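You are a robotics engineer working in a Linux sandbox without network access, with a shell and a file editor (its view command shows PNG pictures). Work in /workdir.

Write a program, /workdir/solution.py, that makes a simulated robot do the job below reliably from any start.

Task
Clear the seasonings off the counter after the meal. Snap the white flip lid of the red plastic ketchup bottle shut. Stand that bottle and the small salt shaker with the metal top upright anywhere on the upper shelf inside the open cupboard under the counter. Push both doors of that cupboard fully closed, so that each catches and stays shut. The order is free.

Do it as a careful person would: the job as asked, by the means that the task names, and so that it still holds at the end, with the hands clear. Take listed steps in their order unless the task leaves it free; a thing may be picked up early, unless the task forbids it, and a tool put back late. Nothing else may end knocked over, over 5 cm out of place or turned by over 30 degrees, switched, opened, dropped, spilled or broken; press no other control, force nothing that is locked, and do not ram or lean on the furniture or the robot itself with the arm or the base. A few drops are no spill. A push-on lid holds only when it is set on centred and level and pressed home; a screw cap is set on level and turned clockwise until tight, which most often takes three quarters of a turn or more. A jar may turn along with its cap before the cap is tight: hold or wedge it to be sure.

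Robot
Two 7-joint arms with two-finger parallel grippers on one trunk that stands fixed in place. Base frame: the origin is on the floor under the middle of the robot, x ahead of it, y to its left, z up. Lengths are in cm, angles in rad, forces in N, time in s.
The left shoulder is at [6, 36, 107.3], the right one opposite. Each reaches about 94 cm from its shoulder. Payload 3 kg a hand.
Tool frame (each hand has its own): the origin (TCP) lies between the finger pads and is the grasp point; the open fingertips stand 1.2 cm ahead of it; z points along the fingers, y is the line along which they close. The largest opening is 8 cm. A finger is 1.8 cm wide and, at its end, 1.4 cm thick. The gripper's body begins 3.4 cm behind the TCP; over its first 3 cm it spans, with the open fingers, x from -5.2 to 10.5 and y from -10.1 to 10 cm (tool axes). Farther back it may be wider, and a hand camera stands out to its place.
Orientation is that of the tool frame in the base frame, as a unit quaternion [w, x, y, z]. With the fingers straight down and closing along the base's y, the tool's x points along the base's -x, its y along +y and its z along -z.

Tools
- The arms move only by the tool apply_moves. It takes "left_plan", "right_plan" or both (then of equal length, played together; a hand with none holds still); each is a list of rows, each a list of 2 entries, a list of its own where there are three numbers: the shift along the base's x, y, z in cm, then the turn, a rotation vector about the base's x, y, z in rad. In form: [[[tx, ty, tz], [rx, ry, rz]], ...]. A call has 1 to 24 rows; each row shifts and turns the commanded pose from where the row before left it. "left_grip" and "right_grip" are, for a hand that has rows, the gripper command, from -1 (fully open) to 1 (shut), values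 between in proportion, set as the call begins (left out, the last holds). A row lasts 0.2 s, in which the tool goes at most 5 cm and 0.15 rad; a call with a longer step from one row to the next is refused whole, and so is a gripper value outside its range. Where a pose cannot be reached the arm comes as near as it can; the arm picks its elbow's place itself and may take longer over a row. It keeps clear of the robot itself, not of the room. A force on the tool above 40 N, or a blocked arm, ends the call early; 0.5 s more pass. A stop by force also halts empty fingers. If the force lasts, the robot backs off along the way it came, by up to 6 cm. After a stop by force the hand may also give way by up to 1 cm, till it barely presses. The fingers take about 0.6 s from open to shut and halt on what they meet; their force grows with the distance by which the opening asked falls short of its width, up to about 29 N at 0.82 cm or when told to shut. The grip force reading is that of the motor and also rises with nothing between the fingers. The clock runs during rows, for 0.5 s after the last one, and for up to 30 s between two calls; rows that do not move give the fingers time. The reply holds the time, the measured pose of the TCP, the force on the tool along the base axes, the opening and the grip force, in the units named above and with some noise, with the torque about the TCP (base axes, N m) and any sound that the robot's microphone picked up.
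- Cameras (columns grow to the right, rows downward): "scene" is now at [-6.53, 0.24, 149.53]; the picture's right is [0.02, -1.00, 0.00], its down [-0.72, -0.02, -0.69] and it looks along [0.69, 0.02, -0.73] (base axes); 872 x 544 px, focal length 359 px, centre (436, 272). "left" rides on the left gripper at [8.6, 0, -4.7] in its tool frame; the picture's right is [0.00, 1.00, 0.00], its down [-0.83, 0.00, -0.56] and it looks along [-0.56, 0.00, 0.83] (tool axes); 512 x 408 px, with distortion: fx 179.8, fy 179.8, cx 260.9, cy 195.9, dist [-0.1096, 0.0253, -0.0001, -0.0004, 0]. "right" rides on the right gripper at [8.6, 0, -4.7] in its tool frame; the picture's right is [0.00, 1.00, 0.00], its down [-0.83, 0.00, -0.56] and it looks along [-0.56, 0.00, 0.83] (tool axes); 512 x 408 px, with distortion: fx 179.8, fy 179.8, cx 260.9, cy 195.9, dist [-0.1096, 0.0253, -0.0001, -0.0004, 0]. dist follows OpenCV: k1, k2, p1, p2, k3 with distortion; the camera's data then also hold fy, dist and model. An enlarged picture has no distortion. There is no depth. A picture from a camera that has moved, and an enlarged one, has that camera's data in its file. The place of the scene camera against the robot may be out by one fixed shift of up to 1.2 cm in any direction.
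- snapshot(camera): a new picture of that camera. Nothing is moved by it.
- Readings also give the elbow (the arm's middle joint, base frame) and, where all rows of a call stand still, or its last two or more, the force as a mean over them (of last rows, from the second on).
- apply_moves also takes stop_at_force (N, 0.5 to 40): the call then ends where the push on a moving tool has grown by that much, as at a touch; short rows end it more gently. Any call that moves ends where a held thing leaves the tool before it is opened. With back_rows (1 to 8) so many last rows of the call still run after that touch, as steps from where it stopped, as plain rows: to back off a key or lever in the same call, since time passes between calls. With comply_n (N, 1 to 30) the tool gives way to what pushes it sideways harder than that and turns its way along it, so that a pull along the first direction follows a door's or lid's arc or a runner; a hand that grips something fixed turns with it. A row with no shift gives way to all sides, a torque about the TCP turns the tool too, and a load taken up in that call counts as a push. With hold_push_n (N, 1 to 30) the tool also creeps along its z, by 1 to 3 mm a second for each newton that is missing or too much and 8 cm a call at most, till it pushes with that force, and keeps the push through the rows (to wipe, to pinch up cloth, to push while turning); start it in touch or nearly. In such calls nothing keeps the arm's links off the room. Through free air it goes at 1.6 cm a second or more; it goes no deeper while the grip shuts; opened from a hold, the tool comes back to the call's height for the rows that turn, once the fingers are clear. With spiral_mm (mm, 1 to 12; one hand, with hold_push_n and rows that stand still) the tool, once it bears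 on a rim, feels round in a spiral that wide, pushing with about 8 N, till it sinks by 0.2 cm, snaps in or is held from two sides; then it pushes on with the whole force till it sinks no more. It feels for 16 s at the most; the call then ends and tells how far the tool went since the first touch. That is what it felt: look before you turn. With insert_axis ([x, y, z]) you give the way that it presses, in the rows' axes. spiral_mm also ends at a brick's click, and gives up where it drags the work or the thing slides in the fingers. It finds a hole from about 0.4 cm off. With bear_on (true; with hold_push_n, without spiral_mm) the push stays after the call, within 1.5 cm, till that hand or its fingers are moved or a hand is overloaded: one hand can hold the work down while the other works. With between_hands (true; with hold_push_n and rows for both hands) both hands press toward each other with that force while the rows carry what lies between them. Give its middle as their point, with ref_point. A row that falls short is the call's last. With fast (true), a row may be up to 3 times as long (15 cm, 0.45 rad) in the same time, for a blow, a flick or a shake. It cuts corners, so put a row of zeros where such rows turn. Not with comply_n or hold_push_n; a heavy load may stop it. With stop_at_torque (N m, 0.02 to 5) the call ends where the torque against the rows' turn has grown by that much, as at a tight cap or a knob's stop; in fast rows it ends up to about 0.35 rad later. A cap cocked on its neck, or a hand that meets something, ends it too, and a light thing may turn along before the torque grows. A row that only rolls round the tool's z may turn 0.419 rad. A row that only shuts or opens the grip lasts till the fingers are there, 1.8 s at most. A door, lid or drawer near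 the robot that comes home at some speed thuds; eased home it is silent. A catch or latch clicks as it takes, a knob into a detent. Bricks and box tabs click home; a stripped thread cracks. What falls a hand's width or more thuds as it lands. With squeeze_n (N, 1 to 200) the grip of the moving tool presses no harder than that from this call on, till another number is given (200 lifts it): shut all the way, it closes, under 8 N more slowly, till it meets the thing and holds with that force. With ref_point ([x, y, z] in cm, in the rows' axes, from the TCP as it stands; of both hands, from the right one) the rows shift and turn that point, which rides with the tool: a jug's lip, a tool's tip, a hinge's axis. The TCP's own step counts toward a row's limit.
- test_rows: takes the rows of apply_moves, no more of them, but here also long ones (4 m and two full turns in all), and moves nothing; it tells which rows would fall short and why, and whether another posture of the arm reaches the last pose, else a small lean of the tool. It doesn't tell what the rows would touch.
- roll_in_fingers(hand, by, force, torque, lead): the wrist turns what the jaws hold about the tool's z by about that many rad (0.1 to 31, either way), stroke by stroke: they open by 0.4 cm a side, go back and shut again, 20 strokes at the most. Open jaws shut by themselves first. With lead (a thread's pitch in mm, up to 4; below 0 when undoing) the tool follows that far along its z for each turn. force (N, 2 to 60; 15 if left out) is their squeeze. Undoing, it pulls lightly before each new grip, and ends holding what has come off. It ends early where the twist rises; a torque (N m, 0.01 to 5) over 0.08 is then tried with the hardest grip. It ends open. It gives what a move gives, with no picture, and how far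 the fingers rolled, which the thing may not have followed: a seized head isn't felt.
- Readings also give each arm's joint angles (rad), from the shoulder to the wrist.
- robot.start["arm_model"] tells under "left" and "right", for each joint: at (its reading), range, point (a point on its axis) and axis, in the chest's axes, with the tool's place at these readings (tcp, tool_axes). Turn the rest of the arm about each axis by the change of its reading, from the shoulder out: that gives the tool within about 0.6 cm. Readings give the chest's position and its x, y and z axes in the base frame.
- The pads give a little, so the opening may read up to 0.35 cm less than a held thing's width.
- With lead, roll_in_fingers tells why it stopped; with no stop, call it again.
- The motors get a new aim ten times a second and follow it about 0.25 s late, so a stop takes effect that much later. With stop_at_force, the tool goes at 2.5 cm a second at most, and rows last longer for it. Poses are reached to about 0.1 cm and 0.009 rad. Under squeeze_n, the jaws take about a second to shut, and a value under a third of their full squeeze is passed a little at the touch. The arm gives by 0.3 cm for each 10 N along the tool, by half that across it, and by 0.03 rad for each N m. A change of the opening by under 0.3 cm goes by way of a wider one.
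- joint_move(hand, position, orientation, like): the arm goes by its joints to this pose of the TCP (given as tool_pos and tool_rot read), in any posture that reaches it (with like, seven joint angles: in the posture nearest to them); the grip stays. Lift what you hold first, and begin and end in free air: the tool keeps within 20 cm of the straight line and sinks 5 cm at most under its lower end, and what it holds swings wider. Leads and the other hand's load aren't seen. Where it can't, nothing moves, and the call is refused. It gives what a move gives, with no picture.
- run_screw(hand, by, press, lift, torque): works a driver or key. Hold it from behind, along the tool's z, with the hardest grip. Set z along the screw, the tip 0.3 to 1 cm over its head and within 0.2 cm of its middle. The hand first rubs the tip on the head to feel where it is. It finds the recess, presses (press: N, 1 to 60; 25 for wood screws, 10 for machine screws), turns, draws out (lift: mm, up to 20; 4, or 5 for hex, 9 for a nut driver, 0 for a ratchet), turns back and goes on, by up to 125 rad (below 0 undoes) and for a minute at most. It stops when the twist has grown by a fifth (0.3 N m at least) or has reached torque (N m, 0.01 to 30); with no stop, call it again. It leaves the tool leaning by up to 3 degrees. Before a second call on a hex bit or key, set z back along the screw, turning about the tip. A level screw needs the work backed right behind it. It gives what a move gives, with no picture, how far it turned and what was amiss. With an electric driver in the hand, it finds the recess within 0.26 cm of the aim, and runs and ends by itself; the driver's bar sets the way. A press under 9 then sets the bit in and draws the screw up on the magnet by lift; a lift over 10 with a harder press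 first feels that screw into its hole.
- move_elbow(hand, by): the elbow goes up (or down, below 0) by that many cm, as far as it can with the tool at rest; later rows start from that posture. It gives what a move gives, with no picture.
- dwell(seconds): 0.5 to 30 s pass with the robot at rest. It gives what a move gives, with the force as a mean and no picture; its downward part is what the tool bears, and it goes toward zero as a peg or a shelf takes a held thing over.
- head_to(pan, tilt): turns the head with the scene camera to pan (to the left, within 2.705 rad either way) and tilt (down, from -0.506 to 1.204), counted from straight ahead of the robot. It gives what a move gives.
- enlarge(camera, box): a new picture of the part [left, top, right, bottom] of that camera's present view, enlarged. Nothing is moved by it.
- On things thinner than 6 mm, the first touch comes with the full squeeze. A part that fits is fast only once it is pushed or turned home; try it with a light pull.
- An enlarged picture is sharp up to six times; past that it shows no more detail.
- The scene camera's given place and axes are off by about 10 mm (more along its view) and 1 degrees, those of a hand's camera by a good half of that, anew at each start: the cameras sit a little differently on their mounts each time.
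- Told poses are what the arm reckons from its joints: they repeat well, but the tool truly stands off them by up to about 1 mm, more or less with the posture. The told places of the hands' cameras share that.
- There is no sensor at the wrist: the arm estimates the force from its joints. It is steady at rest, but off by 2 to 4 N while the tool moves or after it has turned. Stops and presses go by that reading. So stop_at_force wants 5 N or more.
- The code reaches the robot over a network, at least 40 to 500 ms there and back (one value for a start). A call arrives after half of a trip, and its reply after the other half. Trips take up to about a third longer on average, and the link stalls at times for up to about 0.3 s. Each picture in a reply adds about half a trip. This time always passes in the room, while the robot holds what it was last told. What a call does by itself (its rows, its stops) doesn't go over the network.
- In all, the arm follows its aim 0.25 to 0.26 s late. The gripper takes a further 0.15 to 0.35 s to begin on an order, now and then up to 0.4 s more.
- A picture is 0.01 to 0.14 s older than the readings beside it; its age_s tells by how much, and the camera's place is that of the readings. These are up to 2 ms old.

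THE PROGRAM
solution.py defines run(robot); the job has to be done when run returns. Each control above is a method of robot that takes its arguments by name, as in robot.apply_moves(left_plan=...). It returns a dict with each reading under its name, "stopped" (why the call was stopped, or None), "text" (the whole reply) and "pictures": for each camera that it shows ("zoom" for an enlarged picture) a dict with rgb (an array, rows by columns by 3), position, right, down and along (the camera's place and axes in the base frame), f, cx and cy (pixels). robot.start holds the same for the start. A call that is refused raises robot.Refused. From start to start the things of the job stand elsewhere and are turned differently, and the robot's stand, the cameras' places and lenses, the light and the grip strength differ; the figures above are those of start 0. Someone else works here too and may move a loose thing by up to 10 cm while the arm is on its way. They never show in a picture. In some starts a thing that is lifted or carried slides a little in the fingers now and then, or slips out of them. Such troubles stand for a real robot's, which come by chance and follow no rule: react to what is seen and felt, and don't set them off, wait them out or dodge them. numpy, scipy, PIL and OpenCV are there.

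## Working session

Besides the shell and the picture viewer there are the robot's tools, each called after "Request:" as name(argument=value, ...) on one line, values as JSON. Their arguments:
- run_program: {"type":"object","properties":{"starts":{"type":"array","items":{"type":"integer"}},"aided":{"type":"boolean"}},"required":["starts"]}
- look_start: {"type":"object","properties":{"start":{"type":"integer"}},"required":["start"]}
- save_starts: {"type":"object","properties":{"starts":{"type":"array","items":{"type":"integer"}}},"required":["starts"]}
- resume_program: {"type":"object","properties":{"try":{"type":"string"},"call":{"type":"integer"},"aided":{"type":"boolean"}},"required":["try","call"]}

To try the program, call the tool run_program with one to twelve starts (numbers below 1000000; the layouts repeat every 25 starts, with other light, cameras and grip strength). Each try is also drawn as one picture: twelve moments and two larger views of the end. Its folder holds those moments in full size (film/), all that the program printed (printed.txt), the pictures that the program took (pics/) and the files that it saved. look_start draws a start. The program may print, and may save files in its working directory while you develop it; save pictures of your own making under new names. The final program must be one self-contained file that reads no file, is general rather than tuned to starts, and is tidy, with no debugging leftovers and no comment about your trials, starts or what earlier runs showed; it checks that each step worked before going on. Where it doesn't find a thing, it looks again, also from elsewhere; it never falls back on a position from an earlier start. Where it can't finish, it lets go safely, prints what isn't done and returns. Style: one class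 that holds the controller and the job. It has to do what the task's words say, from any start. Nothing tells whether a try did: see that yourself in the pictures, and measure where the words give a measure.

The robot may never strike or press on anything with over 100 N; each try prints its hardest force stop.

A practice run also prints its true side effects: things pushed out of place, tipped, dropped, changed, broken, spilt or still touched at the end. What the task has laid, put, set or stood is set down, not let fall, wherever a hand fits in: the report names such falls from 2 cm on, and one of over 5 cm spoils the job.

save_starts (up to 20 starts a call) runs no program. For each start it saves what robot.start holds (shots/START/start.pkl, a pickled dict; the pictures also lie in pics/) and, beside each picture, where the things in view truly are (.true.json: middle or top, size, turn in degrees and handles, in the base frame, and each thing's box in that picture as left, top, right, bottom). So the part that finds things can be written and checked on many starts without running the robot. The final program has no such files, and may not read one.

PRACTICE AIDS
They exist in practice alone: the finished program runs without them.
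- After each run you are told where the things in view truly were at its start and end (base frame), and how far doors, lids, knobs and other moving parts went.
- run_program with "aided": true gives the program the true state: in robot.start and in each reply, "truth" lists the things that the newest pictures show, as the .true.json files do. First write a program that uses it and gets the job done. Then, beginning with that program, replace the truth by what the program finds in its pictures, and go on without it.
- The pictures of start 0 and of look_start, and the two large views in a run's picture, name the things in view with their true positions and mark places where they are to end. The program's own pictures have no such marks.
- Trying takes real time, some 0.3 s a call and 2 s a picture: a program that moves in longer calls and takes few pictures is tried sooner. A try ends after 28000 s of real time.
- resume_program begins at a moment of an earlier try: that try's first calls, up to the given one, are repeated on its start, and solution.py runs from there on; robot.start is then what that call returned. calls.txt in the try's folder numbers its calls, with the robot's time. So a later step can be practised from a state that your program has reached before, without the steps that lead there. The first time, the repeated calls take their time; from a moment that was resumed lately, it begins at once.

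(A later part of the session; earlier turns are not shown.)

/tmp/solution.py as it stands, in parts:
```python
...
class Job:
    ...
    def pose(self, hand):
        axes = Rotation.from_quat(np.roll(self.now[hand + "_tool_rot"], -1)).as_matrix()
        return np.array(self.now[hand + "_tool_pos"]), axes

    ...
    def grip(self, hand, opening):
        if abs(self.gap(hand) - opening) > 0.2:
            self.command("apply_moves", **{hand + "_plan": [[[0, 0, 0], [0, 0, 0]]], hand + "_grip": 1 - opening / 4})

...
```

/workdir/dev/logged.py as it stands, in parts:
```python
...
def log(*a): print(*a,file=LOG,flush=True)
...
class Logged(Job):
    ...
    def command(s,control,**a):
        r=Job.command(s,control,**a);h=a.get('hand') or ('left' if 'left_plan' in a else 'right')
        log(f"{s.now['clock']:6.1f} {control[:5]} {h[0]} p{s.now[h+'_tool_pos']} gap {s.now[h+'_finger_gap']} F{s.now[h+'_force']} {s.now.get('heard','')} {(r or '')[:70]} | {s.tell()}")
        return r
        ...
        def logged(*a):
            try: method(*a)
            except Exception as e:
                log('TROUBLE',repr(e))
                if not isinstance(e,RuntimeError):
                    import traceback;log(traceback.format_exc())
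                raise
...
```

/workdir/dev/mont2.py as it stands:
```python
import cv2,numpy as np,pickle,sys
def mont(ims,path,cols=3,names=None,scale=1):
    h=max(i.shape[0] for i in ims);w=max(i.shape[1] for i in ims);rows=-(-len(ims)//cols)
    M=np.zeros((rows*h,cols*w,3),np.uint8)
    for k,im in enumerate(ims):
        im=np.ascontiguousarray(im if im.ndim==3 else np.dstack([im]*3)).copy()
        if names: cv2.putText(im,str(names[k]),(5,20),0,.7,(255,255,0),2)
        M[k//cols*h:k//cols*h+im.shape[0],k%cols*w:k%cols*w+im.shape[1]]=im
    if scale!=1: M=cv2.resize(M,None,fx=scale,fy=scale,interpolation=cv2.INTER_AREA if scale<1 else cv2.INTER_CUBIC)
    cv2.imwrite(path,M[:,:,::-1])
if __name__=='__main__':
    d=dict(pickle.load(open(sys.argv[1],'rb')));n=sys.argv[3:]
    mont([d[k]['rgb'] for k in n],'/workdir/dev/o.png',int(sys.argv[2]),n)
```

```bash
cd /workdir; cat dev/logged.py; cat dev/sum.py; ls runs/030_start245; grep -n "" runs/030_start245/log.txt | head -150 | cut -c1-220
```

```text
"""unaided job with a log (the log alone reads the truth when the run is aided)"""
import glob,pickle,time,sys
exec(''.join(open(f).read() for f in sorted(glob.glob('/workdir/src/*.py'))))
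np.set_printoptions(precision=2,suppress=True,linewidth=200)
NAMES={'bottle':'tomato ketchup bottle','shaker':'salt shaker'}
LOG=open('log.txt','w')
def log(*a): print(*a,file=LOG,flush=True)
_fit=fit_thing
def fit_thing(thing,views,rng,pull=0.0):
    f=_fit(thing,views,rng,pull)
    if pull: log(f'   CHECK {thing.name} ly{int(thing.lying)} z{thing.level:.0f} fit {f.fit:.2f} ev {f.evidence:.0f} d {f.row-thing.row}')
    return f
_find=find_thing
def find_thing(name,views,places,lying,rng):
    f=_find(name,views,places,lying,rng);log(f'   FIND {name} ly{int(lying)} n{len(views)} fit {f.fit:.2f} ev {f.evidence:.0f} at {f.row}');return f
_like0=likeness
def likeness(a,b,t):
    v=_like0(a,b,t);log('   LIKE',t.name,'%.2f'%v);return v
_lean0=find_lean
def find_lean(thing,views,az,rng):
    f,l=_lean0(thing,views,az,rng);log('   LEAN',thing.name,f,'%.1f'%np.degrees(l));return f,l
class Logged(Job):
    out=[];what=''
    def tell(s):
        T={t['name']:t for t in s.now.get('truth') or []}
        return ' '.join(f"{n[0]}{T[v]['centre']} tilt {T[v]['tilt']}" for n,v in NAMES.items() if v in T)+' '+str([T[k]['now'] for k in T if 'now' in T[k] and ('door' in k or 'lid' in k)]) if T else ''
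    def command(s,control,**a):
        r=Job.command(s,control,**a);h=a.get('hand') or ('left' if 'left_plan' in a else 'right')
        log(f"{s.now['clock']:6.1f} {control[:5]} {h[0]} p{s.now[h+'_tool_pos']} gap {s.now[h+'_finger_gap']} F{s.now[h+'_force']} {s.now.get('heard','')} {(r or '')[:70]} | {s.tell()}")
        return r
    def view_of(s,camera,picture):
        v=Job.view_of(s,camera,picture);s.out.append((s.what,sys._getframe(2).f_code.co_name,camera,dict(picture),v.balls,{k:v for k,v in s.now.items() if k not in ('pictures','text')}));log('   PIC',len(s.out)-1,camera,s.out[-1][1]);return v
    def seek(s,last,views=()):
        Job.seek(s,last,views);t=s.where[last.name];log('   FOUND',t.name,t.row[:2],'yaw %.0f'%np.degrees(wrap(t.yaw-np.pi/2*(not t.lying))),t.level,'lying',t.lying,'lid',t.lid_open,'vouched',t.vouched)
    def check_door(s,name):
        Job.check_door(s,name);log('   DOORS',np.degrees(list(s.door.values())))
    def attempt(s,what,method,*a):
        s.what=what;log('==',what,'%.0f'%time.process_time())
        def logged(*a):
            try: method(*a)
            except Exception as e:
                log('TROUBLE',repr(e))
                if not isinstance(e,RuntimeError):
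                    import traceback;log(traceback.format_exc())
                raise
        Job.attempt(s,what,logged,*a)
        if what.startswith('look') and s.kitchen is not None: log('   KITCHEN',s.kitchen,np.degrees(list(s.door.values())),s.mount)
    def run(s):
        try: Job.run(s)
        finally: pickle.dump(dict(views=s.out,mount=s.mount,kitchen=s.kitchen),open('views.pkl','wb'));log('CPU %.0f'%time.process_time())
def run(robot): Logged(robot).run()
import resource
_run=run
def run(robot):
    try: _run(robot)
    finally: log('RSS',resource.getrusage(resource.RUSAGE_SELF).ru_maxrss//1024,resource.getrlimit(resource.RLIMIT_AS))
import sys,glob,re
for d in sorted(glob.glob(f'/workdir/runs/{sys.argv[1]}_start*')):
    L=open(d+'/log.txt').read().split('\n');out=[]
    for l in L:
        if l.startswith('=='): out.append('|'+''.join(w[0] for w in l.split()[1:-1]))
        elif 'CHECK' in l: w=l.split();out.append(w[1][0]+('L' if w[2]=='ly1' else '')+w[5][1:].replace('.',''))
        elif 'LIKE' in l: out.append('~'+l.split()[2][1:]) if float(l.split()[2])<.5 else 0
        elif 'LEAN' in l: out.append('LEAN'+l.split()[-1])
        elif 'SHIFT' in l: out.append('SHIFT'+l.split()[1][0]+'%.0f'%sum(float(x)**2 for x in l.split('[')[1][:-1].split())**.5)
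        elif 'FOUND' in l: out.append('F')
        elif 'TROUBLE' in l: out.append('!!'+l[22:90])
        elif 'DOORS' in l or l.startswith('CPU'): out.append(l.strip())
        elif 'thud' in l: out.append('THUD')
    print(d.split('start')[-1],' '.join(out))
calls.txt
film
film.png
log.txt
pics
printed.txt
solution.py
views.pkl
1:== look over the kitchen 1
2:   PIC 0 scene survey
3:   PIC 1 right survey
4:   PIC 2 left survey
5:   3.9 joint r p[37.7, -69.48, 138.65] gap 7.99 F[0.6, -1.1, -1.0]   | b[90.2, -5.4, 101.2] tilt 0 s[75.5, -12.0, 95.8] tilt 0 [100.0, 20.0, 90.0]
6:   6.9 joint r p[13.72, -80.23, 146.33] gap 7.99 F[1.5, -1.3, -1.0]   | b[90.2, -5.4, 101.2] tilt 0 s[75.5, -12.0, 95.8] tilt 0 [100.0, 20.0, 90.0]
7:   9.0 joint l p[64.71, 26.44, 129.17] gap 7.99 F[-0.4, 1.1, 0.2]   | b[90.2, -5.4, 101.2] tilt 0 s[75.5, -12.0, 95.8] tilt 0 [100.0, 20.0, 90.0]
8:  11.3 joint l p[64.35, -4.34, 126.7] gap 7.99 F[-1.9, 1.4, -0.7]   | b[90.2, -5.4, 101.2] tilt 0 s[75.5, -12.0, 95.8] tilt 0 [100.0, 20.0, 90.0]
9:   PIC 3 left look_at
10:  14.9 joint l p[62.49, -10.8, 124.37] gap 7.99 F[-0.1, 0.0, 0.9]   | b[90.2, -5.4, 101.2] tilt 0 s[75.5, -12.0, 95.8] tilt 0 [100.0, 20.0, 90.0]
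11:  17.2 joint l p[59.0, -17.62, 126.56] gap 7.99 F[0.8, 1.4, 1.1]   | b[90.2, -5.4, 101.2] tilt 0 s[75.5, -12.0, 95.8] tilt 0 [100.0, 20.0, 90.0]
12:  19.2 joint l p[54.78, -25.79, 120.88] gap 7.99 F[3.0, 2.4, 2.2]   | b[90.2, -5.4, 101.2] tilt 0 s[75.5, -12.0, 95.8] tilt 0 [100.0, 20.0, 90.0]
13:  21.2 joint l p[45.95, -34.51, 119.11] gap 7.99 F[4.9, 2.5, 4.4]   | b[90.2, -5.4, 101.2] tilt 0 s[75.5, -12.0, 95.8] tilt 0 [100.0, 20.0, 90.0]
14:   PIC 4 left look_at
15:  24.4 joint l p[62.96, -17.59, 127.52] gap 7.99 F[3.1, 2.7, 4.9]   | b[90.2, -5.4, 101.2] tilt 0 s[75.5, -12.0, 95.8] tilt 0 [100.0, 20.0, 90.0]
16:  26.7 joint l p[67.48, -12.05, 128.1] gap 7.99 F[0.2, 2.3, 2.4]   | b[90.2, -5.4, 101.2] tilt 0 s[75.5, -12.0, 95.8] tilt 0 [100.0, 20.0, 90.0]
17:  28.7 joint l p[78.32, -1.16, 125.78] gap 7.99 F[-0.3, 1.8, 1.5]   | b[90.2, -5.4, 101.2] tilt 0 s[75.5, -12.0, 95.8] tilt 0 [100.0, 20.0, 90.0]
18:   PIC 5 left look_at
19:  32.1 joint l p[74.33, 11.73, 131.95] gap 7.99 F[1.7, 0.9, 0.9]   | b[90.2, -5.4, 101.2] tilt 0 s[75.5, -12.0, 95.8] tilt 0 [100.0, 20.0, 90.0]
20:  34.7 joint l p[65.82, 28.92, 139.95] gap 7.99 F[0.0, -1.0, 1.4]   | b[90.2, -5.4, 101.2] tilt 0 s[75.5, -12.0, 95.8] tilt 0 [100.0, 20.0, 90.0]
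21:  37.3 joint l p[50.02, 44.94, 146.25] gap 7.99 F[0.4, 0.4, -1.3]   | b[90.2, -5.4, 101.2] tilt 0 s[75.5, -12.0, 95.8] tilt 0 [100.0, 20.0, 90.0]
22:  40.2 joint r p[41.21, -76.95, 140.58] gap 7.99 F[0.5, -0.3, -1.5]   | b[90.2, -5.4, 101.2] tilt 0 s[75.5, -12.0, 95.8] tilt 0 [100.0, 20.0, 90.0]
23:  42.6 joint r p[63.28, -58.75, 134.47] gap 7.99 F[-0.9, -0.1, -0.4]   | b[90.2, -5.4, 101.2] tilt 0 s[75.5, -12.0, 95.8] tilt 0 [100.0, 20.0, 90.0]
24:  45.6 joint r p[72.83, -31.58, 131.81] gap 7.99 F[-2.3, 0.7, 0.0]   | b[90.2, -5.4, 101.2] tilt 0 s[75.5, -12.0, 95.8] tilt 0 [100.0, 20.0, 90.0]
25:   PIC 6 right look_at
26:  49.8 joint r p[71.41, -56.81, 123.45] gap 7.99 F[-1.6, -0.5, -0.1]   | b[90.2, -5.4, 101.2] tilt 0 s[75.5, -12.0, 95.8] tilt 0 [100.0, 20.0, 90.0]
27:   PIC 7 right look_at
28:  54.0 joint r p[71.16, -46.36, 127.32] gap 7.99 F[-1.9, 1.2, -1.6]   | b[90.2, -5.4, 101.2] tilt 0 s[75.5, -12.0, 95.8] tilt 0 [100.0, 20.0, 90.0]
29:  56.2 joint r p[69.15, -36.27, 130.94] gap 7.99 F[1.0, -0.3, 1.0]   | b[90.2, -5.4, 101.2] tilt 0 s[75.5, -12.0, 95.8] tilt 0 [100.0, 20.0, 90.0]
30:  58.5 joint r p[65.32, -26.82, 134.26] gap 7.99 F[1.4, -2.1, 0.0]   | b[90.2, -5.4, 101.2] tilt 0 s[75.5, -12.0, 95.8] tilt 0 [100.0, 20.0, 90.0]
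31:   PIC 8 right look_at
32:   FIND bottle ly0 n6 fit 0.33 ev 158 at [90.16 -5.42 -0.78]
33:   FIND bottle ly1 n6 fit 0.13 ev 45 at [97.13 33.04  3.12]
34:  71.1 joint r p[75.98, -17.5, 127.77] gap 7.99 F[0.5, -0.9, -0.5]   | b[90.2, -5.4, 101.2] tilt 0 s[75.5, -12.0, 95.8] tilt 0 [100.0, 20.0, 90.0]
35:   PIC 9 right look_at
36:   PIC 10 right seek
37:   CHECK bottle ly0 z91 fit 0.47 ev 40 d [ 0.22  0.15 -0.02]
38:   FOUND bottle [90.25 -5.35] yaw -136 91.4 lying False lid True vouched False
39:   FIND shaker ly0 n6 fit 0.11 ev 51 at [ 75.55 -12.01   0.  ]
40:   FIND shaker ly1 n6 fit 0.07 ev 32 at [91.25  8.28  4.68]
41:  80.8 joint r p[67.21, -15.38, 122.55] gap 7.99 F[-0.4, 0.6, 1.0]   | b[90.2, -5.4, 101.2] tilt 0 s[75.5, -12.0, 95.8] tilt 0 [100.0, 20.0, 90.0]
42:   PIC 11 right look_at
43:   PIC 12 right seek
44:   CHECK shaker ly0 z91 fit 0.22 ev 16 d [0.14 0.24 0.  ]
45:   FOUND shaker [ 75.62 -11.87] yaw -90 91.4 lying False lid False vouched False
46:  87.1 joint r p[56.56, -50.63, 103.77] gap 7.99 F[1.0, 1.8, -1.1]   | b[90.2, -5.4, 101.2] tilt 0 s[75.5, -12.0, 95.8] tilt 0 [100.0, 20.0, 90.0]
47:  89.4 joint r p[51.11, -53.71, 80.26] gap 7.99 F[-0.7, 0.2, 0.9]   | b[90.2, -5.4, 101.2] tilt 0 s[75.5, -12.0, 95.8] tilt 0 [100.0, 20.0, 90.0]
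48:  91.6 joint r p[45.34, -43.07, 66.35] gap 7.99 F[-0.6, -0.4, 0.3]   | b[90.2, -5.4, 101.2] tilt 0 s[75.5, -12.0, 95.8] tilt 0 [100.0, 20.0, 90.0]
49:  93.2 joint r p[56.12, -52.19, 76.06] gap 7.99 F[-1.3, 1.5, -1.8]   | b[90.2, -5.4, 101.2] tilt 0 s[75.5, -12.0, 95.8] tilt 0 [100.0, 20.0, 90.0]
50:   PIC 13 right look_at
51:  97.2 joint r p[52.0, -52.13, 80.15] gap 7.99 F[0.7, -0.1, 1.0]   | b[90.2, -5.4, 101.2] tilt 0 s[75.5, -12.0, 95.8] tilt 0 [100.0, 20.0, 90.0]
52:  99.7 joint r p[53.65, -44.06, 90.27] gap 7.99 F[1.1, -1.5, -2.4]   | b[90.2, -5.4, 101.2] tilt 0 s[75.5, -12.0, 95.8] tilt 0 [100.0, 20.0, 90.0]
53: 101.1 joint r p[54.37, -34.5, 92.15] gap 7.99 F[0.4, -2.4, 1.1]   | b[90.2, -5.4, 101.2] tilt 0 s[75.5, -12.0, 95.8] tilt 0 [100.0, 20.0, 90.0]
54: 102.8 joint r p[55.61, -23.12, 96.4] gap 7.99 F[-0.8, -0.6, -0.2]   | b[90.2, -5.4, 101.2] tilt 0 s[75.5, -12.0, 95.8] tilt 0 [100.0, 20.0, 90.0]
55: 104.3 joint r p[58.54, -24.94, 95.89] gap 7.99 F[-0.5, 1.1, -0.5]   | b[90.2, -5.4, 101.2] tilt 0 s[75.5, -12.0, 95.8] tilt 0 [100.0, 20.0, 90.0]
56:   PIC 14 right look_at
57: 108.2 joint r p[55.91, -19.9, 95.8] gap 7.99 F[0.6, -0.8, 0.2]   | b[90.2, -5.4, 101.2] tilt 0 s[75.5, -12.0, 95.8] tilt 0 [100.0, 20.0, 90.0]
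58: 109.5 joint r p[55.25, -19.47, 95.54] gap 7.99 F[-0.6, -0.8, -0.4]   | b[90.2, -5.4, 101.2] tilt 0 s[75.5, -12.0, 95.8] tilt 0 [100.0, 20.0, 90.0]
59: 111.1 joint r p[51.04, -18.7, 93.36] gap 7.99 F[0.0, 0.4, -1.6]   | b[90.2, -5.4, 101.2] tilt 0 s[75.5, -12.0, 95.8] tilt 0 [100.0, 20.0, 90.0]
60: 112.9 joint r p[46.28, -16.65, 93.01] gap 7.99 F[1.0, -1.9, -0.9]   | b[90.2, -5.4, 101.2] tilt 0 s[75.5, -12.0, 95.8] tilt 0 [100.0, 20.0, 90.0]
61: 115.0 joint r p[41.52, -28.29, 84.11] gap 7.99 F[-0.4, 0.5, -1.7]   | b[90.2, -5.4, 101.2] tilt 0 s[75.5, -12.0, 95.8] tilt 0 [100.0, 20.0, 90.0]
62: 116.9 joint r p[42.0, -37.28, 78.43] gap 7.99 F[-0.4, 0.2, 0.9]   | b[90.2, -5.4, 101.2] tilt 0 s[75.5, -12.0, 95.8] tilt 0 [100.0, 20.0, 90.0]
63: 119.2 joint r p[53.86, -38.65, 78.38] gap 7.99 F[-0.7, 1.2, 0.5]   | b[90.2, -5.4, 101.2] tilt 0 s[75.5, -12.0, 95.8] tilt 0 [100.0, 20.0, 90.0]
64:   PIC 15 right look_at
65:   KITCHEN [ 66.22 -27.96  -0.  ] [19.87 90.65] {'left': array([0.35, 0.49, 0.03, 0.01, 0.01, 0.01]), 'right': array([ 0.19, -0.37,  0.09, -0.01,  0.  , -0.  ])}
66:== snap the lid shut 26
67: 122.5 apply r p[53.85, -38.63, 78.39] gap 0.0 F[0.0, 1.6, 0.4]   | b[90.2, -5.4, 101.2] tilt 0 s[75.5, -12.0, 95.8] tilt 0 [100.0, 20.0, 90.0]
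68: 125.2 joint r p[51.47, -63.34, 92.6] gap 0.0 F[1.5, -0.6, 0.4]   | b[90.2, -5.4, 101.2] tilt 0 s[75.5, -12.0, 95.8] tilt 0 [100.0, 20.0, 90.0]
69: 127.5 joint r p[67.39, -65.27, 100.88] gap 0.0 F[-0.7, 0.8, -0.2]   | b[90.2, -5.4, 101.2] tilt 0 s[75.5, -12.0, 95.8] tilt 0 [100.0, 20.0, 90.0]
70: 130.7 joint r p[88.16, -44.56, 106.74] gap 0.0 F[-0.1, 1.9, 0.1]   | b[90.2, -5.4, 101.2] tilt 0 s[75.5, -12.0, 95.8] tilt 0 [100.0, 20.0, 90.0]
71: 133.9 joint r p[93.66, -10.76, 117.34] gap 0.0 F[-1.5, 1.6, -1.0]   | b[90.2, -5.4, 101.2] tilt 0 s[75.5, -12.0, 95.8] tilt 0 [100.0, 20.0, 90.0]
72:   PIC 16 right confirm
73:   CHECK bottle ly0 z91 fit 0.34 ev 14 d [-0.01  0.24 -0.06]
74:   FIND bottle ly0 n1 fit 0.42 ev 18 at [90.62 -3.91  2.1 ]
75: 137.1 apply r p[93.76, -10.81, 113.32] gap 0.0 F[-1.1, 2.7, 0.8]   | b[90.2, -5.4, 101.2] tilt 0 s[75.5, -12.0, 95.8] tilt 0 [100.0, 20.0, 90.0]
76: 141.8 apply r p[90.47, -6.69, 114.12] gap 0.0 F[-1.8, 2.8, 0.7]   | b[90.2, -5.4, 101.2] tilt 0 s[75.5, -12.0, 95.8] tilt 0 [21.7, 20.0, 90.0]
77: 146.7 apply r p[89.52, -5.71, 113.18] gap 0.0 F[-0.4, 0.1, 2.6] click stopped in row 19 (right hand): the force on the tool changed by as mu | b[90.2, -5.4, 101.2] tilt 0 s[75.5, -12.0, 95.8] tilt 0 [-0.0, 20.0, 90.0
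78: 148.4 apply r p[89.53, -5.62, 118.26] gap 0.0 F[0.9, -0.1, -2.4]   | b[90.2, -5.4, 101.2] tilt 0 s[75.5, -12.0, 95.8] tilt 0 [-0.0, 20.0, 90.0]
79:== put the bottle and the shaker on the shelf 27
80: 158.1 apply r p[89.53, -5.61, 118.25] gap 7.99 F[0.4, 1.0, -1.3]   | b[90.2, -5.4, 101.2] tilt 0 s[75.5, -12.0, 95.8] tilt 0 [-0.0, 20.0, 90.0]
81: 160.7 joint r p[75.29, -2.62, 108.36] gap 7.99 F[2.7, 0.6, 0.5]   | b[90.2, -5.4, 101.2] tilt 0 s[75.5, -12.0, 95.8] tilt 0 [-0.0, 20.0, 90.0]
82: 162.6 joint r p[70.69, -7.41, 103.7] gap 7.99 F[1.2, -1.8, -0.9]   | b[90.2, -5.4, 101.2] tilt 0 s[75.5, -12.0, 95.8] tilt 0 [-0.0, 20.0, 90.0]
83: 164.3 joint r p[68.87, -11.04, 102.11] gap 7.99 F[0.9, -1.6, -0.5]   | b[90.2, -5.4, 101.2] tilt 0 s[75.5, -12.0, 95.8] tilt 0 [-0.0, 20.0, 90.0]
84:   PIC 17 right confirm
85:   CHECK shaker ly0 z91 fit 0.16 ev 11 d [ 0.07 -0.08  0.  ]
86: 167.5 apply r p[75.55, -11.87, 98.02] gap 7.99 F[0.7, -2.3, -1.0]   | b[90.2, -5.4, 101.2] tilt 0 s[75.5, -12.0, 95.8] tilt 0 [-0.0, 20.0, 90.0]
87: 169.8 apply r p[75.57, -11.92, 98.02] gap 3.5 F[0.6, -2.2, -0.5]   | b[90.2, -5.4, 101.2] tilt 0 s[75.5, -11.9, 95.8] tilt 0 [-0.0, 20.0, 90.0]
88:   PIC 18 right note_load
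89: 171.8 apply r p[75.62, -11.78, 99.96] gap 3.5 F[1.1, -0.9, -4.6]   | b[90.2, -5.4, 101.2] tilt 0 s[75.5, -11.8, 97.8] tilt 1 [-0.0, 20.0, 90.0]
90:   PIC 19 right looks_shifted
91:   LIKE shaker 0.82
92: 174.3 apply r p[70.4, -6.41, 99.98] gap 3.5 F[1.2, -2.5, -2.8]   | b[90.2, -5.4, 101.2] tilt 0 s[70.4, -6.4, 97.8] tilt 1 [-0.0, 20.0, 90.0]
93:   PIC 20 right looks_shifted
94:   LIKE shaker 0.56
95: 177.0 apply r p[65.12, -0.83, 99.9] gap 3.5 F[2.1, -4.1, -1.4]   | b[90.2, -5.4, 101.2] tilt 0 s[65.0, -0.9, 97.7] tilt 1 [-0.0, 20.0, 90.0]
96:   PIC 21 right looks_shifted
97:   LIKE shaker 0.60
98: 179.8 apply r p[60.35, 3.94, 99.99] gap 3.5 F[2.0, -2.3, -1.8]   | b[90.2, -5.4, 101.2] tilt 0 s[60.3, 3.9, 97.8] tilt 1 [-0.0, 20.0, 90.0]
99:   PIC 22 right looks_shifted
100:   LIKE shaker 0.62
101: 182.7 joint r p[55.45, 8.44, 101.75] gap 3.5 F[1.5, -1.1, -2.3]   | b[90.2, -5.4, 101.2] tilt 0 s[55.2, 8.2, 99.5] tilt 6 [-0.0, 20.0, 90.0]
102: 184.5 joint r p[49.46, 11.08, 105.9] gap 3.5 F[1.9, -1.5, -2.6]   | b[90.2, -5.4, 101.2] tilt 0 s[49.3, 10.9, 103.7] tilt 4 [-0.0, 20.0, 90.0]
103: 186.5 joint r p[66.36, -6.33, 104.58] gap 3.5 F[0.1, 0.1, -1.5]   | b[90.2, -5.4, 101.2] tilt 0 s[66.0, -6.6, 102.4] tilt 9 [-0.0, 20.0, 90.0]
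104: 188.6 joint r p[75.98, -30.72, 113.96] gap 3.5 F[1.4, -0.9, -2.3]   | b[90.2, -5.4, 101.2] tilt 0 s[75.8, -30.8, 111.8] tilt 4 [-0.0, 20.0, 90.0]
105: 190.7 joint r p[62.47, -48.48, 107.33] gap 3.5 F[1.6, -2.1, -1.4]   | b[90.2, -5.4, 101.2] tilt 0 s[62.0, -48.5, 105.2] tilt 10 [-0.0, 20.0, 90.0]
106: 192.5 joint r p[44.47, -59.68, 102.31] gap 3.4 F[2.1, -1.6, -2.2]   | b[90.2, -5.4, 101.2] tilt 0 s[44.3, -59.3, 99.9] tilt 2 [-0.0, 20.0, 90.0]
107: 194.1 joint r p[39.31, -63.03, 94.1] gap 3.4 F[1.8, -1.6, -2.4]   | b[90.2, -5.4, 101.2] tilt 0 s[39.3, -62.7, 91.7] tilt 1 [-0.0, 20.0, 90.0]
108: 195.6 joint r p[32.15, -62.72, 86.6] gap 3.4 F[1.7, -2.6, -2.6]   | b[90.2, -5.4, 101.2] tilt 0 s[32.2, -62.5, 84.2] tilt 3 [-0.0, 20.0, 90.0]
109: 197.6 joint r p[53.52, -61.06, 76.44] gap 3.33 F[0.2, -2.4, -3.3]   | b[90.2, -5.4, 101.2] tilt 0 s[53.4, -60.7, 74.0] tilt 3 [-0.0, 20.0, 90.0]
110: 199.7 joint r p[67.11, -52.51, 62.45] gap 3.33 F[0.8, -2.6, -1.7]   | b[90.2, -5.4, 101.2] tilt 0 s[66.9, -52.3, 59.9] tilt 3 [-0.0, 20.0, 90.0]
111:   PIC 23 right set_down
112: 203.5 apply r p[69.03, -54.56, 60.81] gap 3.33 F[-1.7, 0.4, -1.7]   | b[90.2, -5.4, 101.2] tilt 0 s[68.8, -54.3, 58.3] tilt 3 [-0.0, 20.0, 90.0]
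113:   PIC 24 right looks_shifted
114:   LIKE shaker 0.56
115: 206.6 apply r p[71.41, -57.25, 60.98] gap 3.33 F[0.6, 2.0, -1.8]   | b[90.2, -5.4, 101.2] tilt 0 s[71.2, -57.0, 58.5] tilt 3 [-0.0, 20.0, 90.0]
116:   PIC 25 right looks_shifted
117:   LIKE shaker 0.48
118: 209.8 apply r p[73.69, -59.82, 60.87] gap 3.33 F[-0.9, 0.3, -0.1]   | b[90.2, -5.4, 101.2] tilt 0 s[73.5, -59.6, 58.4] tilt 3 [-0.0, 20.0, 90.0]
119:   PIC 26 right looks_shifted
120:   LIKE shaker 0.55
121: 213.3 apply r p[73.75, -59.85, 59.28] gap 3.33 F[-0.1, -2.4, 0.4]  stopped in row 9 (right hand): the force on the tool changed by as muc | b[90.2, -5.4, 101.2] tilt 0 s[73.5, -59.6, 56.8] tilt 3 [-0.0, 20.0, 90.0]
122: 214.9 apply r p[73.75, -59.86, 59.28] gap 4.22 F[0.1, -1.8, 0.7]   | b[90.2, -5.4, 101.2] tilt 0 s[73.7, -59.8, 56.7] tilt 0 [-0.0, 20.0, 90.0]
123: 216.5 apply r p[73.75, -59.86, 59.28] gap 7.99 F[-0.2, -1.8, 1.1]   | b[90.2, -5.4, 101.2] tilt 0 s[73.7, -59.8, 56.7] tilt 0 [-0.0, 20.0, 90.0]
124: 219.0 apply r p[69.12, -54.77, 63.4] gap 7.99 F[0.7, -1.6, -1.3]   | b[90.2, -5.4, 101.2] tilt 0 s[73.7, -59.8, 56.7] tilt 0 [-0.0, 20.0, 90.0]
125:   PIC 27 right confirm
126:   CHECK shaker ly0 z52 fit 0.16 ev 11 d [-0.09  0.17  0.  ]
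127:== put the bottle on the shelf 36
128: 226.1 joint r p[57.48, -55.18, 61.73] gap 7.99 F[0.3, -2.2, -0.4]   | b[90.2, -5.4, 101.2] tilt 0 s[73.7, -59.8, 56.7] tilt 0 [-0.0, 20.0, 90.0]
129: 228.2 joint r p[45.79, -51.87, 62.32] gap 7.99 F[0.3, -3.5, 0.6]   | b[90.2, -5.4, 101.2] tilt 0 s[73.7, -59.8, 56.7] tilt 0 [-0.0, 20.0, 90.0]
130: 230.2 joint r p[37.07, -45.66, 64.8] gap 7.99 F[-0.1, -1.9, -1.4]   | b[90.2, -5.4, 101.2] tilt 0 s[73.7, -59.8, 56.7] tilt 0 [-0.0, 20.0, 90.0]
131: 232.1 joint r p[39.11, -37.83, 66.04] gap 7.99 F[-2.0, -2.5, -1.0]   | b[90.2, -5.4, 101.2] tilt 0 s[73.7, -59.8, 56.7] tilt 0 [-0.0, 20.0, 90.0]
132: 234.1 joint r p[43.05, -31.28, 67.68] gap 7.99 F[-1.7, -1.9, -0.7]   | b[90.2, -5.4, 101.2] tilt 0 s[73.7, -59.8, 56.7] tilt 0 [-0.0, 20.0, 90.0]
133: 236.4 joint r p[49.45, -35.18, 90.73] gap 7.99 F[-0.9, -0.4, 0.1]   | b[90.2, -5.4, 101.2] tilt 0 s[73.7, -59.8, 56.7] tilt 0 [-0.0, 20.0, 90.0]
134: 238.1 joint r p[50.65, -39.02, 100.51] gap 7.99 F[-0.8, 1.3, -0.5]   | b[90.2, -5.4, 101.2] tilt 0 s[73.7, -59.8, 56.7] tilt 0 [-0.0, 20.0, 90.0]
135: 240.2 joint r p[73.34, -26.91, 107.8] gap 7.99 F[-1.0, 0.6, 0.1]   | b[90.2, -5.4, 101.2] tilt 0 s[73.7, -59.8, 56.7] tilt 0 [-0.0, 20.0, 90.0]
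136: 243.1 joint r p[84.31, -10.74, 109.98] gap 7.99 F[1.4, 1.0, 1.3]   | b[90.2, -5.4, 101.2] tilt 0 s[73.7, -59.8, 56.7] tilt 0 [-0.0, 20.0, 90.0]
137:   PIC 28 right confirm
138:   CHECK bottle ly0 z91 fit 0.41 ev 21 d [ 0.03  0.15 -0.07]
139:   FIND bottle ly0 n1 fit 0.41 ev 20 at [90.25 -5.23  2.28]
140: 247.2 apply r p[90.22, -5.4, 110.03] gap 7.99 F[0.3, 1.1, 0.8]   | b[90.2, -5.4, 101.2] tilt 0 s[73.7, -59.8, 56.7] tilt 0 [-0.0, 20.0, 90.0]
141: 250.2 apply r p[90.24, -5.35, 110.03] gap 3.91 F[1.2, 0.3, 0.3]   | b[90.2, -5.4, 101.2] tilt 0 s[73.7, -59.8, 56.7] tilt 0 [-0.0, 20.0, 90.0]
142:   PIC 29 right note_load
143: 252.4 apply r p[90.25, -5.34, 111.96] gap 3.91 F[-0.2, 0.8, -2.8]   | b[90.2, -5.4, 103.1] tilt 0 s[73.7, -59.8, 56.7] tilt 0 [-0.0, 20.0, 90.0]
144:   PIC 30 right looks_shifted
145:   LIKE bottle 0.55
146: 255.8 apply r p[85.54, -17.2, 111.99] gap 3.91 F[0.4, 2.1, -2.4]   | b[85.5, -17.2, 103.1] tilt 0 s[73.7, -59.8, 56.7] tilt 0 [-0.0, 20.0, 90.0]
147:   PIC 31 right looks_shifted
148:   LIKE bottle 0.55
149: 259.0 apply r p[80.91, -29.05, 112.0] gap 3.91 F[0.7, 1.9, -1.8]   | b[80.8, -29.1, 103.1] tilt 0 s[73.7, -59.8, 56.7] tilt 0 [-0.0, 20.0, 90.0]
150:   PIC 32 right looks_shifted
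```

```bash
cd /workdir; sed -n '150,200p' runs/030_start245/log.txt | cut -c1-260; cat dev/sim.py; cat dev/ed.py
```

```text
   PIC 32 right looks_shifted
   LIKE bottle 0.53
 262.3 apply r p[76.27, -41.04, 111.9] gap 3.91 F[1.7, 3.4, -1.6]   | b[76.2, -41.1, 103.1] tilt 0 s[73.7, -59.8, 56.7] tilt 0 [-0.0, 20.0, 90.0]
   PIC 33 right looks_shifted
   LIKE bottle 0.53
 265.5 apply r p[71.49, -52.97, 111.98] gap 3.91 F[1.1, 1.4, -2.5]   | b[71.4, -53.0, 103.1] tilt 0 s[73.7, -59.8, 56.7] tilt 0 [-0.0, 20.0, 90.0]
   PIC 34 right looks_shifted
   LIKE bottle 0.63
 268.7 apply r p[66.94, -64.8, 111.98] gap 3.91 F[0.9, 2.4, -1.7]   | b[66.9, -64.9, 103.1] tilt 0 s[73.7, -59.8, 56.7] tilt 0 [-0.0, 20.0, 90.0]
   PIC 35 right looks_shifted
   LIKE bottle 0.62
 273.1 apply r p[58.07, -87.15, 111.99] gap 3.91 F[1.2, 1.6, -1.8]   | b[58.0, -87.2, 103.1] tilt 0 s[73.7, -59.8, 56.7] tilt 0 [-0.0, 20.0, 90.0]
   PIC 36 right looks_shifted
   LIKE bottle 0.38
 278.7 apply r p[67.01, -64.85, 113.92] gap 3.91 F[0.8, 0.2, -2.4]   | b[67.0, -64.9, 105.1] tilt 0 s[73.7, -59.8, 56.7] tilt 0 [-0.0, 20.0, 90.0]
 282.6 apply r p[66.99, -64.96, 110.54] gap 3.91 F[0.5, 0.6, -0.4]   | b[67.0, -65.0, 101.7] tilt 0 s[73.7, -59.8, 56.7] tilt 0 [-0.0, 20.0, 90.0]
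 284.2 apply r p[66.99, -64.8, 113.98] gap 3.91 F[1.0, 0.5, -2.4]   | b[67.0, -64.9, 105.1] tilt 0 s[73.7, -59.8, 56.7] tilt 0 [-0.0, 20.0, 90.0]
 287.9 apply r p[58.18, -87.14, 111.85] gap 3.91 F[0.8, 0.0, -0.1]   | b[58.0, -87.2, 103.0] tilt 0 s[73.7, -59.8, 56.7] tilt 0 [-0.0, 20.0, 90.0]
 290.2 joint r p[54.91, -75.19, 110.99] gap 3.91 F[1.2, 0.0, 0.0]   | b[54.7, -75.2, 102.1] tilt 1 s[73.7, -59.8, 56.7] tilt 0 [-0.0, 20.0, 90.0]
 292.1 joint r p[50.29, -61.3, 108.52] gap 3.91 F[2.1, -1.6, -1.3]   | b[49.6, -61.9, 99.7] tilt 5 s[73.7, -59.8, 56.7] tilt 0 [0.0, 20.0, 90.0]
 293.9 joint r p[54.48, -54.24, 94.42] gap 3.91 F[0.0, 0.6, -0.5]   | b[53.8, -54.9, 85.6] tilt 6 s[73.7, -59.8, 56.7] tilt 0 [0.0, 20.0, 90.0]
 295.7 joint r p[54.99, -44.64, 82.17] gap 3.88 F[0.8, 1.2, 0.2]   | b[55.4, -44.5, 73.3] tilt 1 s[73.7, -59.8, 56.7] tilt 0 [0.1, 20.0, 90.0]
 297.5 joint r p[65.93, -50.58, 74.38] gap 3.88 F[-0.6, 2.1, -0.7]   | b[66.5, -50.6, 65.5] tilt 2 s[73.7, -59.8, 56.7] tilt 0 [0.1, 20.0, 90.0]
   PIC 37 right set_down
 300.6 apply r p[68.85, -50.26, 72.89] gap 3.88 F[-0.5, -0.3, -3.2]   | b[69.4, -50.2, 64.0] tilt 2 s[73.7, -59.8, 56.7] tilt 0 [0.1, 20.0, 90.0]
   PIC 38 right looks_shifted
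   LIKE bottle 0.50
 303.7 apply r p[72.42, -49.72, 72.94] gap 3.88 F[0.7, -1.9, -2.8]   | b[73.0, -49.7, 64.1] tilt 2 s[73.7, -59.8, 56.7] tilt 0 [0.1, 20.0, 90.0]
   PIC 39 right looks_shifted
   LIKE bottle 0.61
 306.9 apply r p[75.7, -49.3, 72.85] gap 3.88 F[0.4, 0.9, -2.3]   | b[76.3, -49.3, 64.0] tilt 2 s[73.7, -59.8, 56.7] tilt 0 [0.1, 20.0, 90.0]
   PIC 40 right looks_shifted
   LIKE bottle 0.54
 310.7 apply r p[75.86, -49.31, 71.03] gap 3.88 F[-0.6, 1.1, 0.3]  stopped in row 10 (right hand): the force on the tool changed by as mu | b[76.4, -49.3, 62.1] tilt 2 s[73.7, -59.8, 56.7] tilt 0 [0.1, 20.0, 90.0]
 312.6 apply r p[75.73, -49.27, 71.01] gap 4.79 F[-0.5, 1.0, 0.3]   | b[76.5, -49.7, 62.1] tilt 1 s[73.7, -59.8, 56.7] tilt 0 [-0.0, 20.0, 90.0]
 314.1 apply r p[75.73, -49.28, 70.97] gap 7.99 F[-1.1, -0.3, -0.7]   | b[76.7, -51.3, 62.0] tilt 0 s[73.7, -59.8, 56.7] tilt 0 [-0.0, 20.0, 90.0]
 316.5 apply r p[67.79, -50.3, 71.03] gap 7.99 F[0.8, 0.3, 0.2]   | b[76.6, -51.4, 62.0] tilt 0 s[73.7, -59.8, 56.7] tilt 0 [-0.0, 20.0, 90.0]
   PIC 41 right confirm
   CHECK bottle ly0 z52 fit -0.08 ev -4 d [0.07 0.12 0.02]
   FIND bottle ly0 n1 fit 0.38 ev 19 at [ 76.57 -51.24   1.69]
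TROUBLE RuntimeError('the bottle is not seen where it should be')
== find the bottle again 43
 320.4 apply r p[60.38, -51.1, 74.71] gap 7.99 F[0.7, 0.7, -1.7]   | b[76.6, -51.4, 62.0] tilt 0 s[73.7, -59.8, 56.7] tilt 0 [-0.0, 20.0, 90.0]
 323.4 joint r p[58.56, -48.95, 79.17] gap 7.99 F[0.2, -1.8, 0.4]   | b[76.6, -51.4, 62.0] tilt 0 s[73.7, -59.8, 56.7] tilt 0 [-0.0, 20.0, 90.0]
 325.7 joint r p[51.52, -49.45, 82.61] gap 7.99 F[1.1, -0.9, -1.3]   | b[76.6, -51.4, 62.0] tilt 0 s[73.7, -59.8, 56.7] tilt 0 [-0.0, 20.0, 90.0]
   PIC 42 right look_at
   PIC 43 right seek
   FIND bottle ly0 n2 fit 0.38 ev 65 at [ 76.92 -51.41   1.75]
   FIND bottle ly1 n2 fit 0.26 ev 46 at [ 98.95 -57.05   6.16]
 332.0 joint r p[50.91, -59.56, 88.97] gap 7.99 F[-0.1, 0.1, 0.2]   | b[76.6, -51.4, 62.0] tilt 0 s[73.7, -59.8, 56.7] tilt 0 [-0.0, 20.0, 90.0]
 333.6 joint r p[51.44, -64.18, 92.73] gap 7.99 F[-0.9, -0.1, 0.1]   | b[76.6, -51.4, 62.0] tilt 0 s[73.7, -59.8, 56.7] tilt 0 [-0.0, 20.0, 90.0]
"""offline harness"""
import sys,glob,pickle,time,re
sys.path.insert(0,'/workdir/dev')
exec(''.join(open(f).read() for f in sorted(glob.glob('/workdir/src/*.py'))))
from truth import kframe,things
from mont2 import mont
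np.set_printoptions(precision=2,suppress=True,linewidth=200)
def true_world(j,T):
    o,th=kframe(T);j.kitchen=np.array([o[0],o[1],th]);j.door={'left door':np.radians(T['left cupboard door']['now']),'right door':np.radians(T['right cupboard door']['now'])}
    B=T['tomato ketchup bottle'];S=T['salt shaker']
    j.where={'bottle':make_thing('bottle',[*B['centre'][:2],np.radians(B['yaw']+90)],COUNTER,lid_open=True),'shaker':make_thing('shaker',[*S['centre'][:2],0],COUNTER)}
    things_=[(17,-36.8,3.8,61.4),(16.5,5.7,7,58.8),(17.6,28.5,10,56)]
    j.clutter=dict(enumerate([block(j.kitchen,(x-r*.6,x+r*.6),(y-r*.6,y+r*.6),(52,t-r*.4),r*.4) for x,y,r,t in things_]+[block(j.kitchen,*b) for b in (((2,23),(36,66),(91,92.5)),((24,48),(35,80),(91,95)),((24,60),(-23,-15),(91,94)),((25,52),(-120,-24),(91,95)))]))
def offline(i):
    s=pickle.load(open(f'/workdir/shots/{i}/start.pkl','rb'));j=Job(SimpleNamespace(start=s));true_world(j,things(i));return j
def rundir(s): return sorted(glob.glob(f'/workdir/runs/{s}' if '_' in str(s) else f'/workdir/runs/*_start{s}'))[-1]
def replay(s):
    """views of a logged run"""
    d=pickle.load(open(rundir(s)+'/views.pkl','rb'));j=offline(int(rundir(s).split('start')[-1])%25);j.mount=d['mount'];j.true_kitchen=j.kitchen;j.kitchen=d['kitchen'];V=[]
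    for what,by,c,p,balls,st in d['views']:
        v=make_view(c,p,balls,j.mount.get(c,np.zeros(6)));v.what,v.by,v.state=what,by,st;V.append(v)
    return j,V
def draw(v,thing,k=1,colour=(0,255,0),im=None):
    im=cv2.resize(v.rgb,None,fx=k,fy=k,interpolation=cv2.INTER_CUBIC) if im is None else im
    for sh in SHAPES[thing.name]:
        P,T,O,S=outline(v,sh,thing.foot[None],thing.axes[None])
        for u in (project(v,P[S])+.5)*k-.5: cv2.circle(im,tuple(np.round(np.clip(u,-99,9999)*8).astype(int)),10,colour,-1,cv2.LINE_AA,3)
    return im
def sub(p,*pairs):
    p='/workdir/src/'+p;s=open(p).read()
    for a,b in pairs:
        assert s.count(a)==1,(p,s.count(a),a);s=s.replace(a,b)
    open(p,'w').write(s)
```

```bash
cd /workdir; grep -n -E "^ *[0-9]+.*(30[0-9]|31[0-9])\.[0-9]" runs/030_start245/calls.txt | cut -c1-200 | tail -22; cat dev/t_hold.py | head -50
```

```text
138:138 300.6 s apply_moves
139:139 301.1 s snapshot
140:140 303.7 s apply_moves
141:141 304.3 s snapshot
142:142 306.9 s apply_moves
143:143 307.4 s snapshot
144:144 310.7 s apply_moves
145:145 312.6 s apply_moves
146:146 314.1 s apply_moves
147:147 316.5 s apply_moves
148:148 317.1 s snapshot
exec(open('/workdir/dev/logged.py').read())
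class T(Logged):
    def check_hold(s,hand):
        r=s.robot.snapshot(camera=hand);s.now['truth']=r['truth'];s.view_of(hand,r['pictures'][hand])
        L=s.load[hand];t=[t for t in r['truth'] if t['name']==NAMES[L.name]]
        if t: log('   SEAT',L.name,'style',L.style,'dist %.2f'%np.linalg.norm(np.array(t[0]['centre'])-s.pose(hand)[0]),t[0]['tilt'],s.now[hand+'_force'],s.now[hand+'_moment'],s.now[hand+'_finger_force'])
        Logged.check_hold(s,hand)
    def take_hold(s,hand,name):
        Logged.take_hold(s,hand,name);r=s.robot.snapshot(camera=hand);s.now['truth']=r['truth'];s.view_of(hand,r['pictures'][hand])
    def shut_door(s,name): s.door[name]=0
def run(robot): T(robot).run()
```

```bash
cd /workdir; cat > dev/t_rel.py <<'EOF'
exec(open('/workdir/dev/logged.py').read())
def run(robot):
    j=Logged(robot)
    log('rot',j.pose('right')[1], j.now['right_force'],j.now['right_moment'])
    r=robot.snapshot(camera='right');cv2.imwrite('a0.png',r['pictures']['right']['rgb'][...,::-1])
    log([t for t in r['truth'] if 'ketch' in t['name']])
    j.command('dwell',seconds=1);log(j.now['right_force'],j.now['right_moment'])
    for k,g in enumerate((4.8,5.4,6.2,7,8)):
        j.grip('right',g);j.command('dwell',seconds=1);log(j.now['right_force'],j.now['right_moment'],j.now['right_finger_force'])
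        r=robot.snapshot(camera='right');cv2.imwrite(f'a{k+1}.png',r['pictures']['right']['rgb'][...,::-1])
        log([(t['centre'],t['yaw'],t['tilt']) for t in r['truth'] if 'ketchup bottle'==t['name'][-14:]])
EOF
echo "exec(open('/workdir/dev/t_rel.py').read())" > solution.py
```

```text
(no output)
```

Request:
resume_program(try="030_start245", call=144, aided=true)

```text
start 245: the program ran to its end; ended at 335 s after 17 calls; force stops 0; side effects: none; picture: runs/031_start245/film.png
truly, at the start (base frame, cm): tomato ketchup bottle flip lid middle [92.1, -7.3, 113.0], turned to 100.0 degrees (shut 0.0, open 150.0); tomato ketchup bottle middle [90.2, -5.4, 101.2], turned -135.0 degrees; salt shaker middle [75.5, -12.0, 95.8], turned 109.0 degrees; left cupboard door middle [59.3, -4.5, 51.3], turned to 20.0 degrees (shut 0.0, open 108.0); right cupboard door middle [43.5, -73.0, 51.3], turned to 90.0 degrees (shut 0.0, open 108.0)
truly, at the end (base frame, cm): tomato ketchup bottle flip lid middle [76.3, -49.9, 72.3], turned to -0.0 degrees (shut 0.0, open 150.0); tomato ketchup bottle middle [76.3, -49.9, 62.0], turned -169.0 degrees; salt shaker middle [73.7, -59.8, 56.7], turned 66.0 degrees; left cupboard door middle [59.3, -4.5, 51.3], turned to 20.0 degrees (shut 0.0, open 108.0); right cupboard door middle [43.5, -73.0, 51.3], turned to 90.0 degrees (shut 0.0, open 108.0); tumbler middle [84.0, -65.3, 56.9], turned -90.0 degrees; cereal bowl middle [84.0, -22.3, 55.7], turned -90.0 degrees; raw chicken nugget middle [95.0, -67.0, 93.3], turned -89.0 degrees; raw chicken nugget middle [99.2, -63.6, 93.3], turned 94.0 degrees; skimmer middle [106.5, -48.5, 92.3], turned 1.0 degrees; dinner plate middle [101.5, -67.0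, 92.6], turned -90.0 degrees; raw chicken nugget middle [99.2, -70.5, 93.3], turned -93.0 degrees; raw chicken nugget middle [104.0, -63.6, 93.3], turned -87.0 degrees; raw chicken nugget middle [104.0, -70.5, 93.2], turned 87.0 degrees; raw chicken nugget middle [108.3, -67.0, 93.4], turned 91.0 degrees
truly, parts that move: tomato ketchup bottle flip lid turns from 0 (shut) to 150 (open) degrees: 100 at the start, -0 to 100 on the way, -0 at the end; left cupboard door turns from 0 (shut) to 108 (open) degrees: 20 at the start, 20 to 20 on the way, 20 at the end; right cupboard door turns from 0 (shut) to 108 (open) degrees: 90 at the start, 90 to 90 on the way, 90 at the end
```

```bash
cd /workdir; cat runs/031_start245/log.txt | cut -c1-400; ls runs/031_start245; python -c "
import cv2,numpy as np
ims=[cv2.imread(f'runs/031_start245/a{k}.png') for k in range(6)]
cv2.imwrite('dev/m.png',np.vstack([np.hstack(ims[:3]),np.hstack(ims[3:])]))"
```

```text
rot [[ 0.   -0.13  0.99]
 [ 0.    0.99  0.13]
 [-1.    0.    0.  ]] [-0.6, 1.1, 0.3] [0.03, -0.25, -0.19]
[{'name': 'tomato ketchup bottle flip lid', 'centre': [76.1, -49.3, 72.4], 'handles': [[75.5, -47.2, 72.0]], 'moves': 'turns', 'axis': [0.96, 0.28, 0.03], 'pivot': [76.6, -51.2, 72.0], 'now': 0.1, 'shut_open': [0.0, 150.0]}, {'name': 'tomato ketchup bottle', 'centre': [76.4, -49.3, 62.1], 'size': [8.2, 5.2, 19.5], 'yaw': -164.0, 'tilt': 2, 'foot_top_z': [52.2, 72.1]}]
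 313.4 dwell r p[75.8, -49.26, 71.03] gap 3.88 F[-0.5, 0.5, 1.0]   | b[76.3, -49.3, 62.1] tilt 2 s[73.7, -59.8, 56.7] tilt 0 [0.1, 20.0, 90.0]
[-0.5, 0.5, 1.0] [0.02, -0.09, -0.19]
 315.0 apply r p[75.79, -49.27, 71.0] gap 4.79 F[0.7, 2.0, 0.0]   | b[76.3, -49.8, 62.1] tilt 1 s[73.7, -59.8, 56.7] tilt 0 [-0.0, 20.0, 90.0]
 316.9 dwell r p[75.8, -49.27, 71.04] gap 4.79 F[0.5, 0.6, 1.8]   | b[76.3, -49.8, 62.1] tilt 1 s[73.7, -59.8, 56.7] tilt 0 [-0.0, 20.0, 90.0]
[0.5, 0.6, 1.8] [-0.11, 0.05, -0.12] 0.5
[([76.3, -49.8, 62.1], -169.0, 1)]
 319.2 apply r p[75.8, -49.27, 71.03] gap 5.41 F[0.2, 1.1, 1.1]   | b[76.3, -49.9, 62.0] tilt 0 s[73.7, -59.8, 56.7] tilt 0 [-0.0, 20.0, 90.0]
 321.3 dwell r p[75.8, -49.27, 71.03] gap 5.41 F[0.2, 1.2, 0.8]   | b[76.3, -49.9, 62.0] tilt 0 s[73.7, -59.8, 56.7] tilt 0 [-0.0, 20.0, 90.0]
[0.2, 1.2, 0.8] [-0.07, 0.05, -0.28] 0.1
[([76.3, -49.9, 62.0], -169.0, 0)]
 323.4 apply r p[75.8, -49.27, 71.03] gap 6.19 F[0.0, 0.4, 1.1]   | b[76.3, -49.9, 62.0] tilt 0 s[73.7, -59.8, 56.7] tilt 0 [-0.0, 20.0, 90.0]
 325.5 dwell r p[75.8, -49.27, 71.03] gap 6.19 F[0.0, 0.2, 0.9]   | b[76.3, -49.9, 62.0] tilt 0 s[73.7, -59.8, 56.7] tilt 0 [-0.0, 20.0, 90.0]
[0.0, 0.2, 0.9] [-0.08, 0.02, -0.09] 0.2
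[([76.3, -49.9, 62.0], -169.0, 0)]
 327.8 apply r p[75.8, -49.27, 71.03] gap 7.0 F[0.1, 0.0, 1.1]   | b[76.3, -49.9, 62.0] tilt 0 s[73.7, -59.8, 56.7] tilt 0 [-0.0, 20.0, 90.0]
 329.8 dwell r p[75.8, -49.27, 71.03] gap 7.0 F[0.0, 0.6, 1.2]   | b[76.3, -49.9, 62.0] tilt 0 s[73.7, -59.8, 56.7] tilt 0 [-0.0, 20.0, 90.0]
[0.0, 0.6, 1.2] [-0.05, 0.12, -0.16] 0.0
[([76.3, -49.9, 62.0], -169.0, 0)]
 331.8 apply r p[75.8, -49.27, 71.03] gap 7.99 F[-0.1, 1.2, 1.4]   | b[76.3, -49.9, 62.0] tilt 0 s[73.7, -59.8, 56.7] tilt 0 [-0.0, 20.0, 90.0]
 333.8 dwell r p[75.8, -49.27, 71.03] gap 7.99 F[0.0, 1.1, 1.6]   | b[76.3, -49.9, 62.0] tilt 0 s[73.7, -59.8, 56.7] tilt 0 [-0.0, 20.0, 90.0]
[0.0, 1.1, 1.6] [-0.1, 0.11, -0.2] 0.1
[([76.3, -49.9, 62.0], -169.0, 0)]
a0.png
a1.png
a2.png
a3.png
a4.png
a5.png
calls.txt
film
film.png
log.txt
pics
printed.txt
solution.py
```

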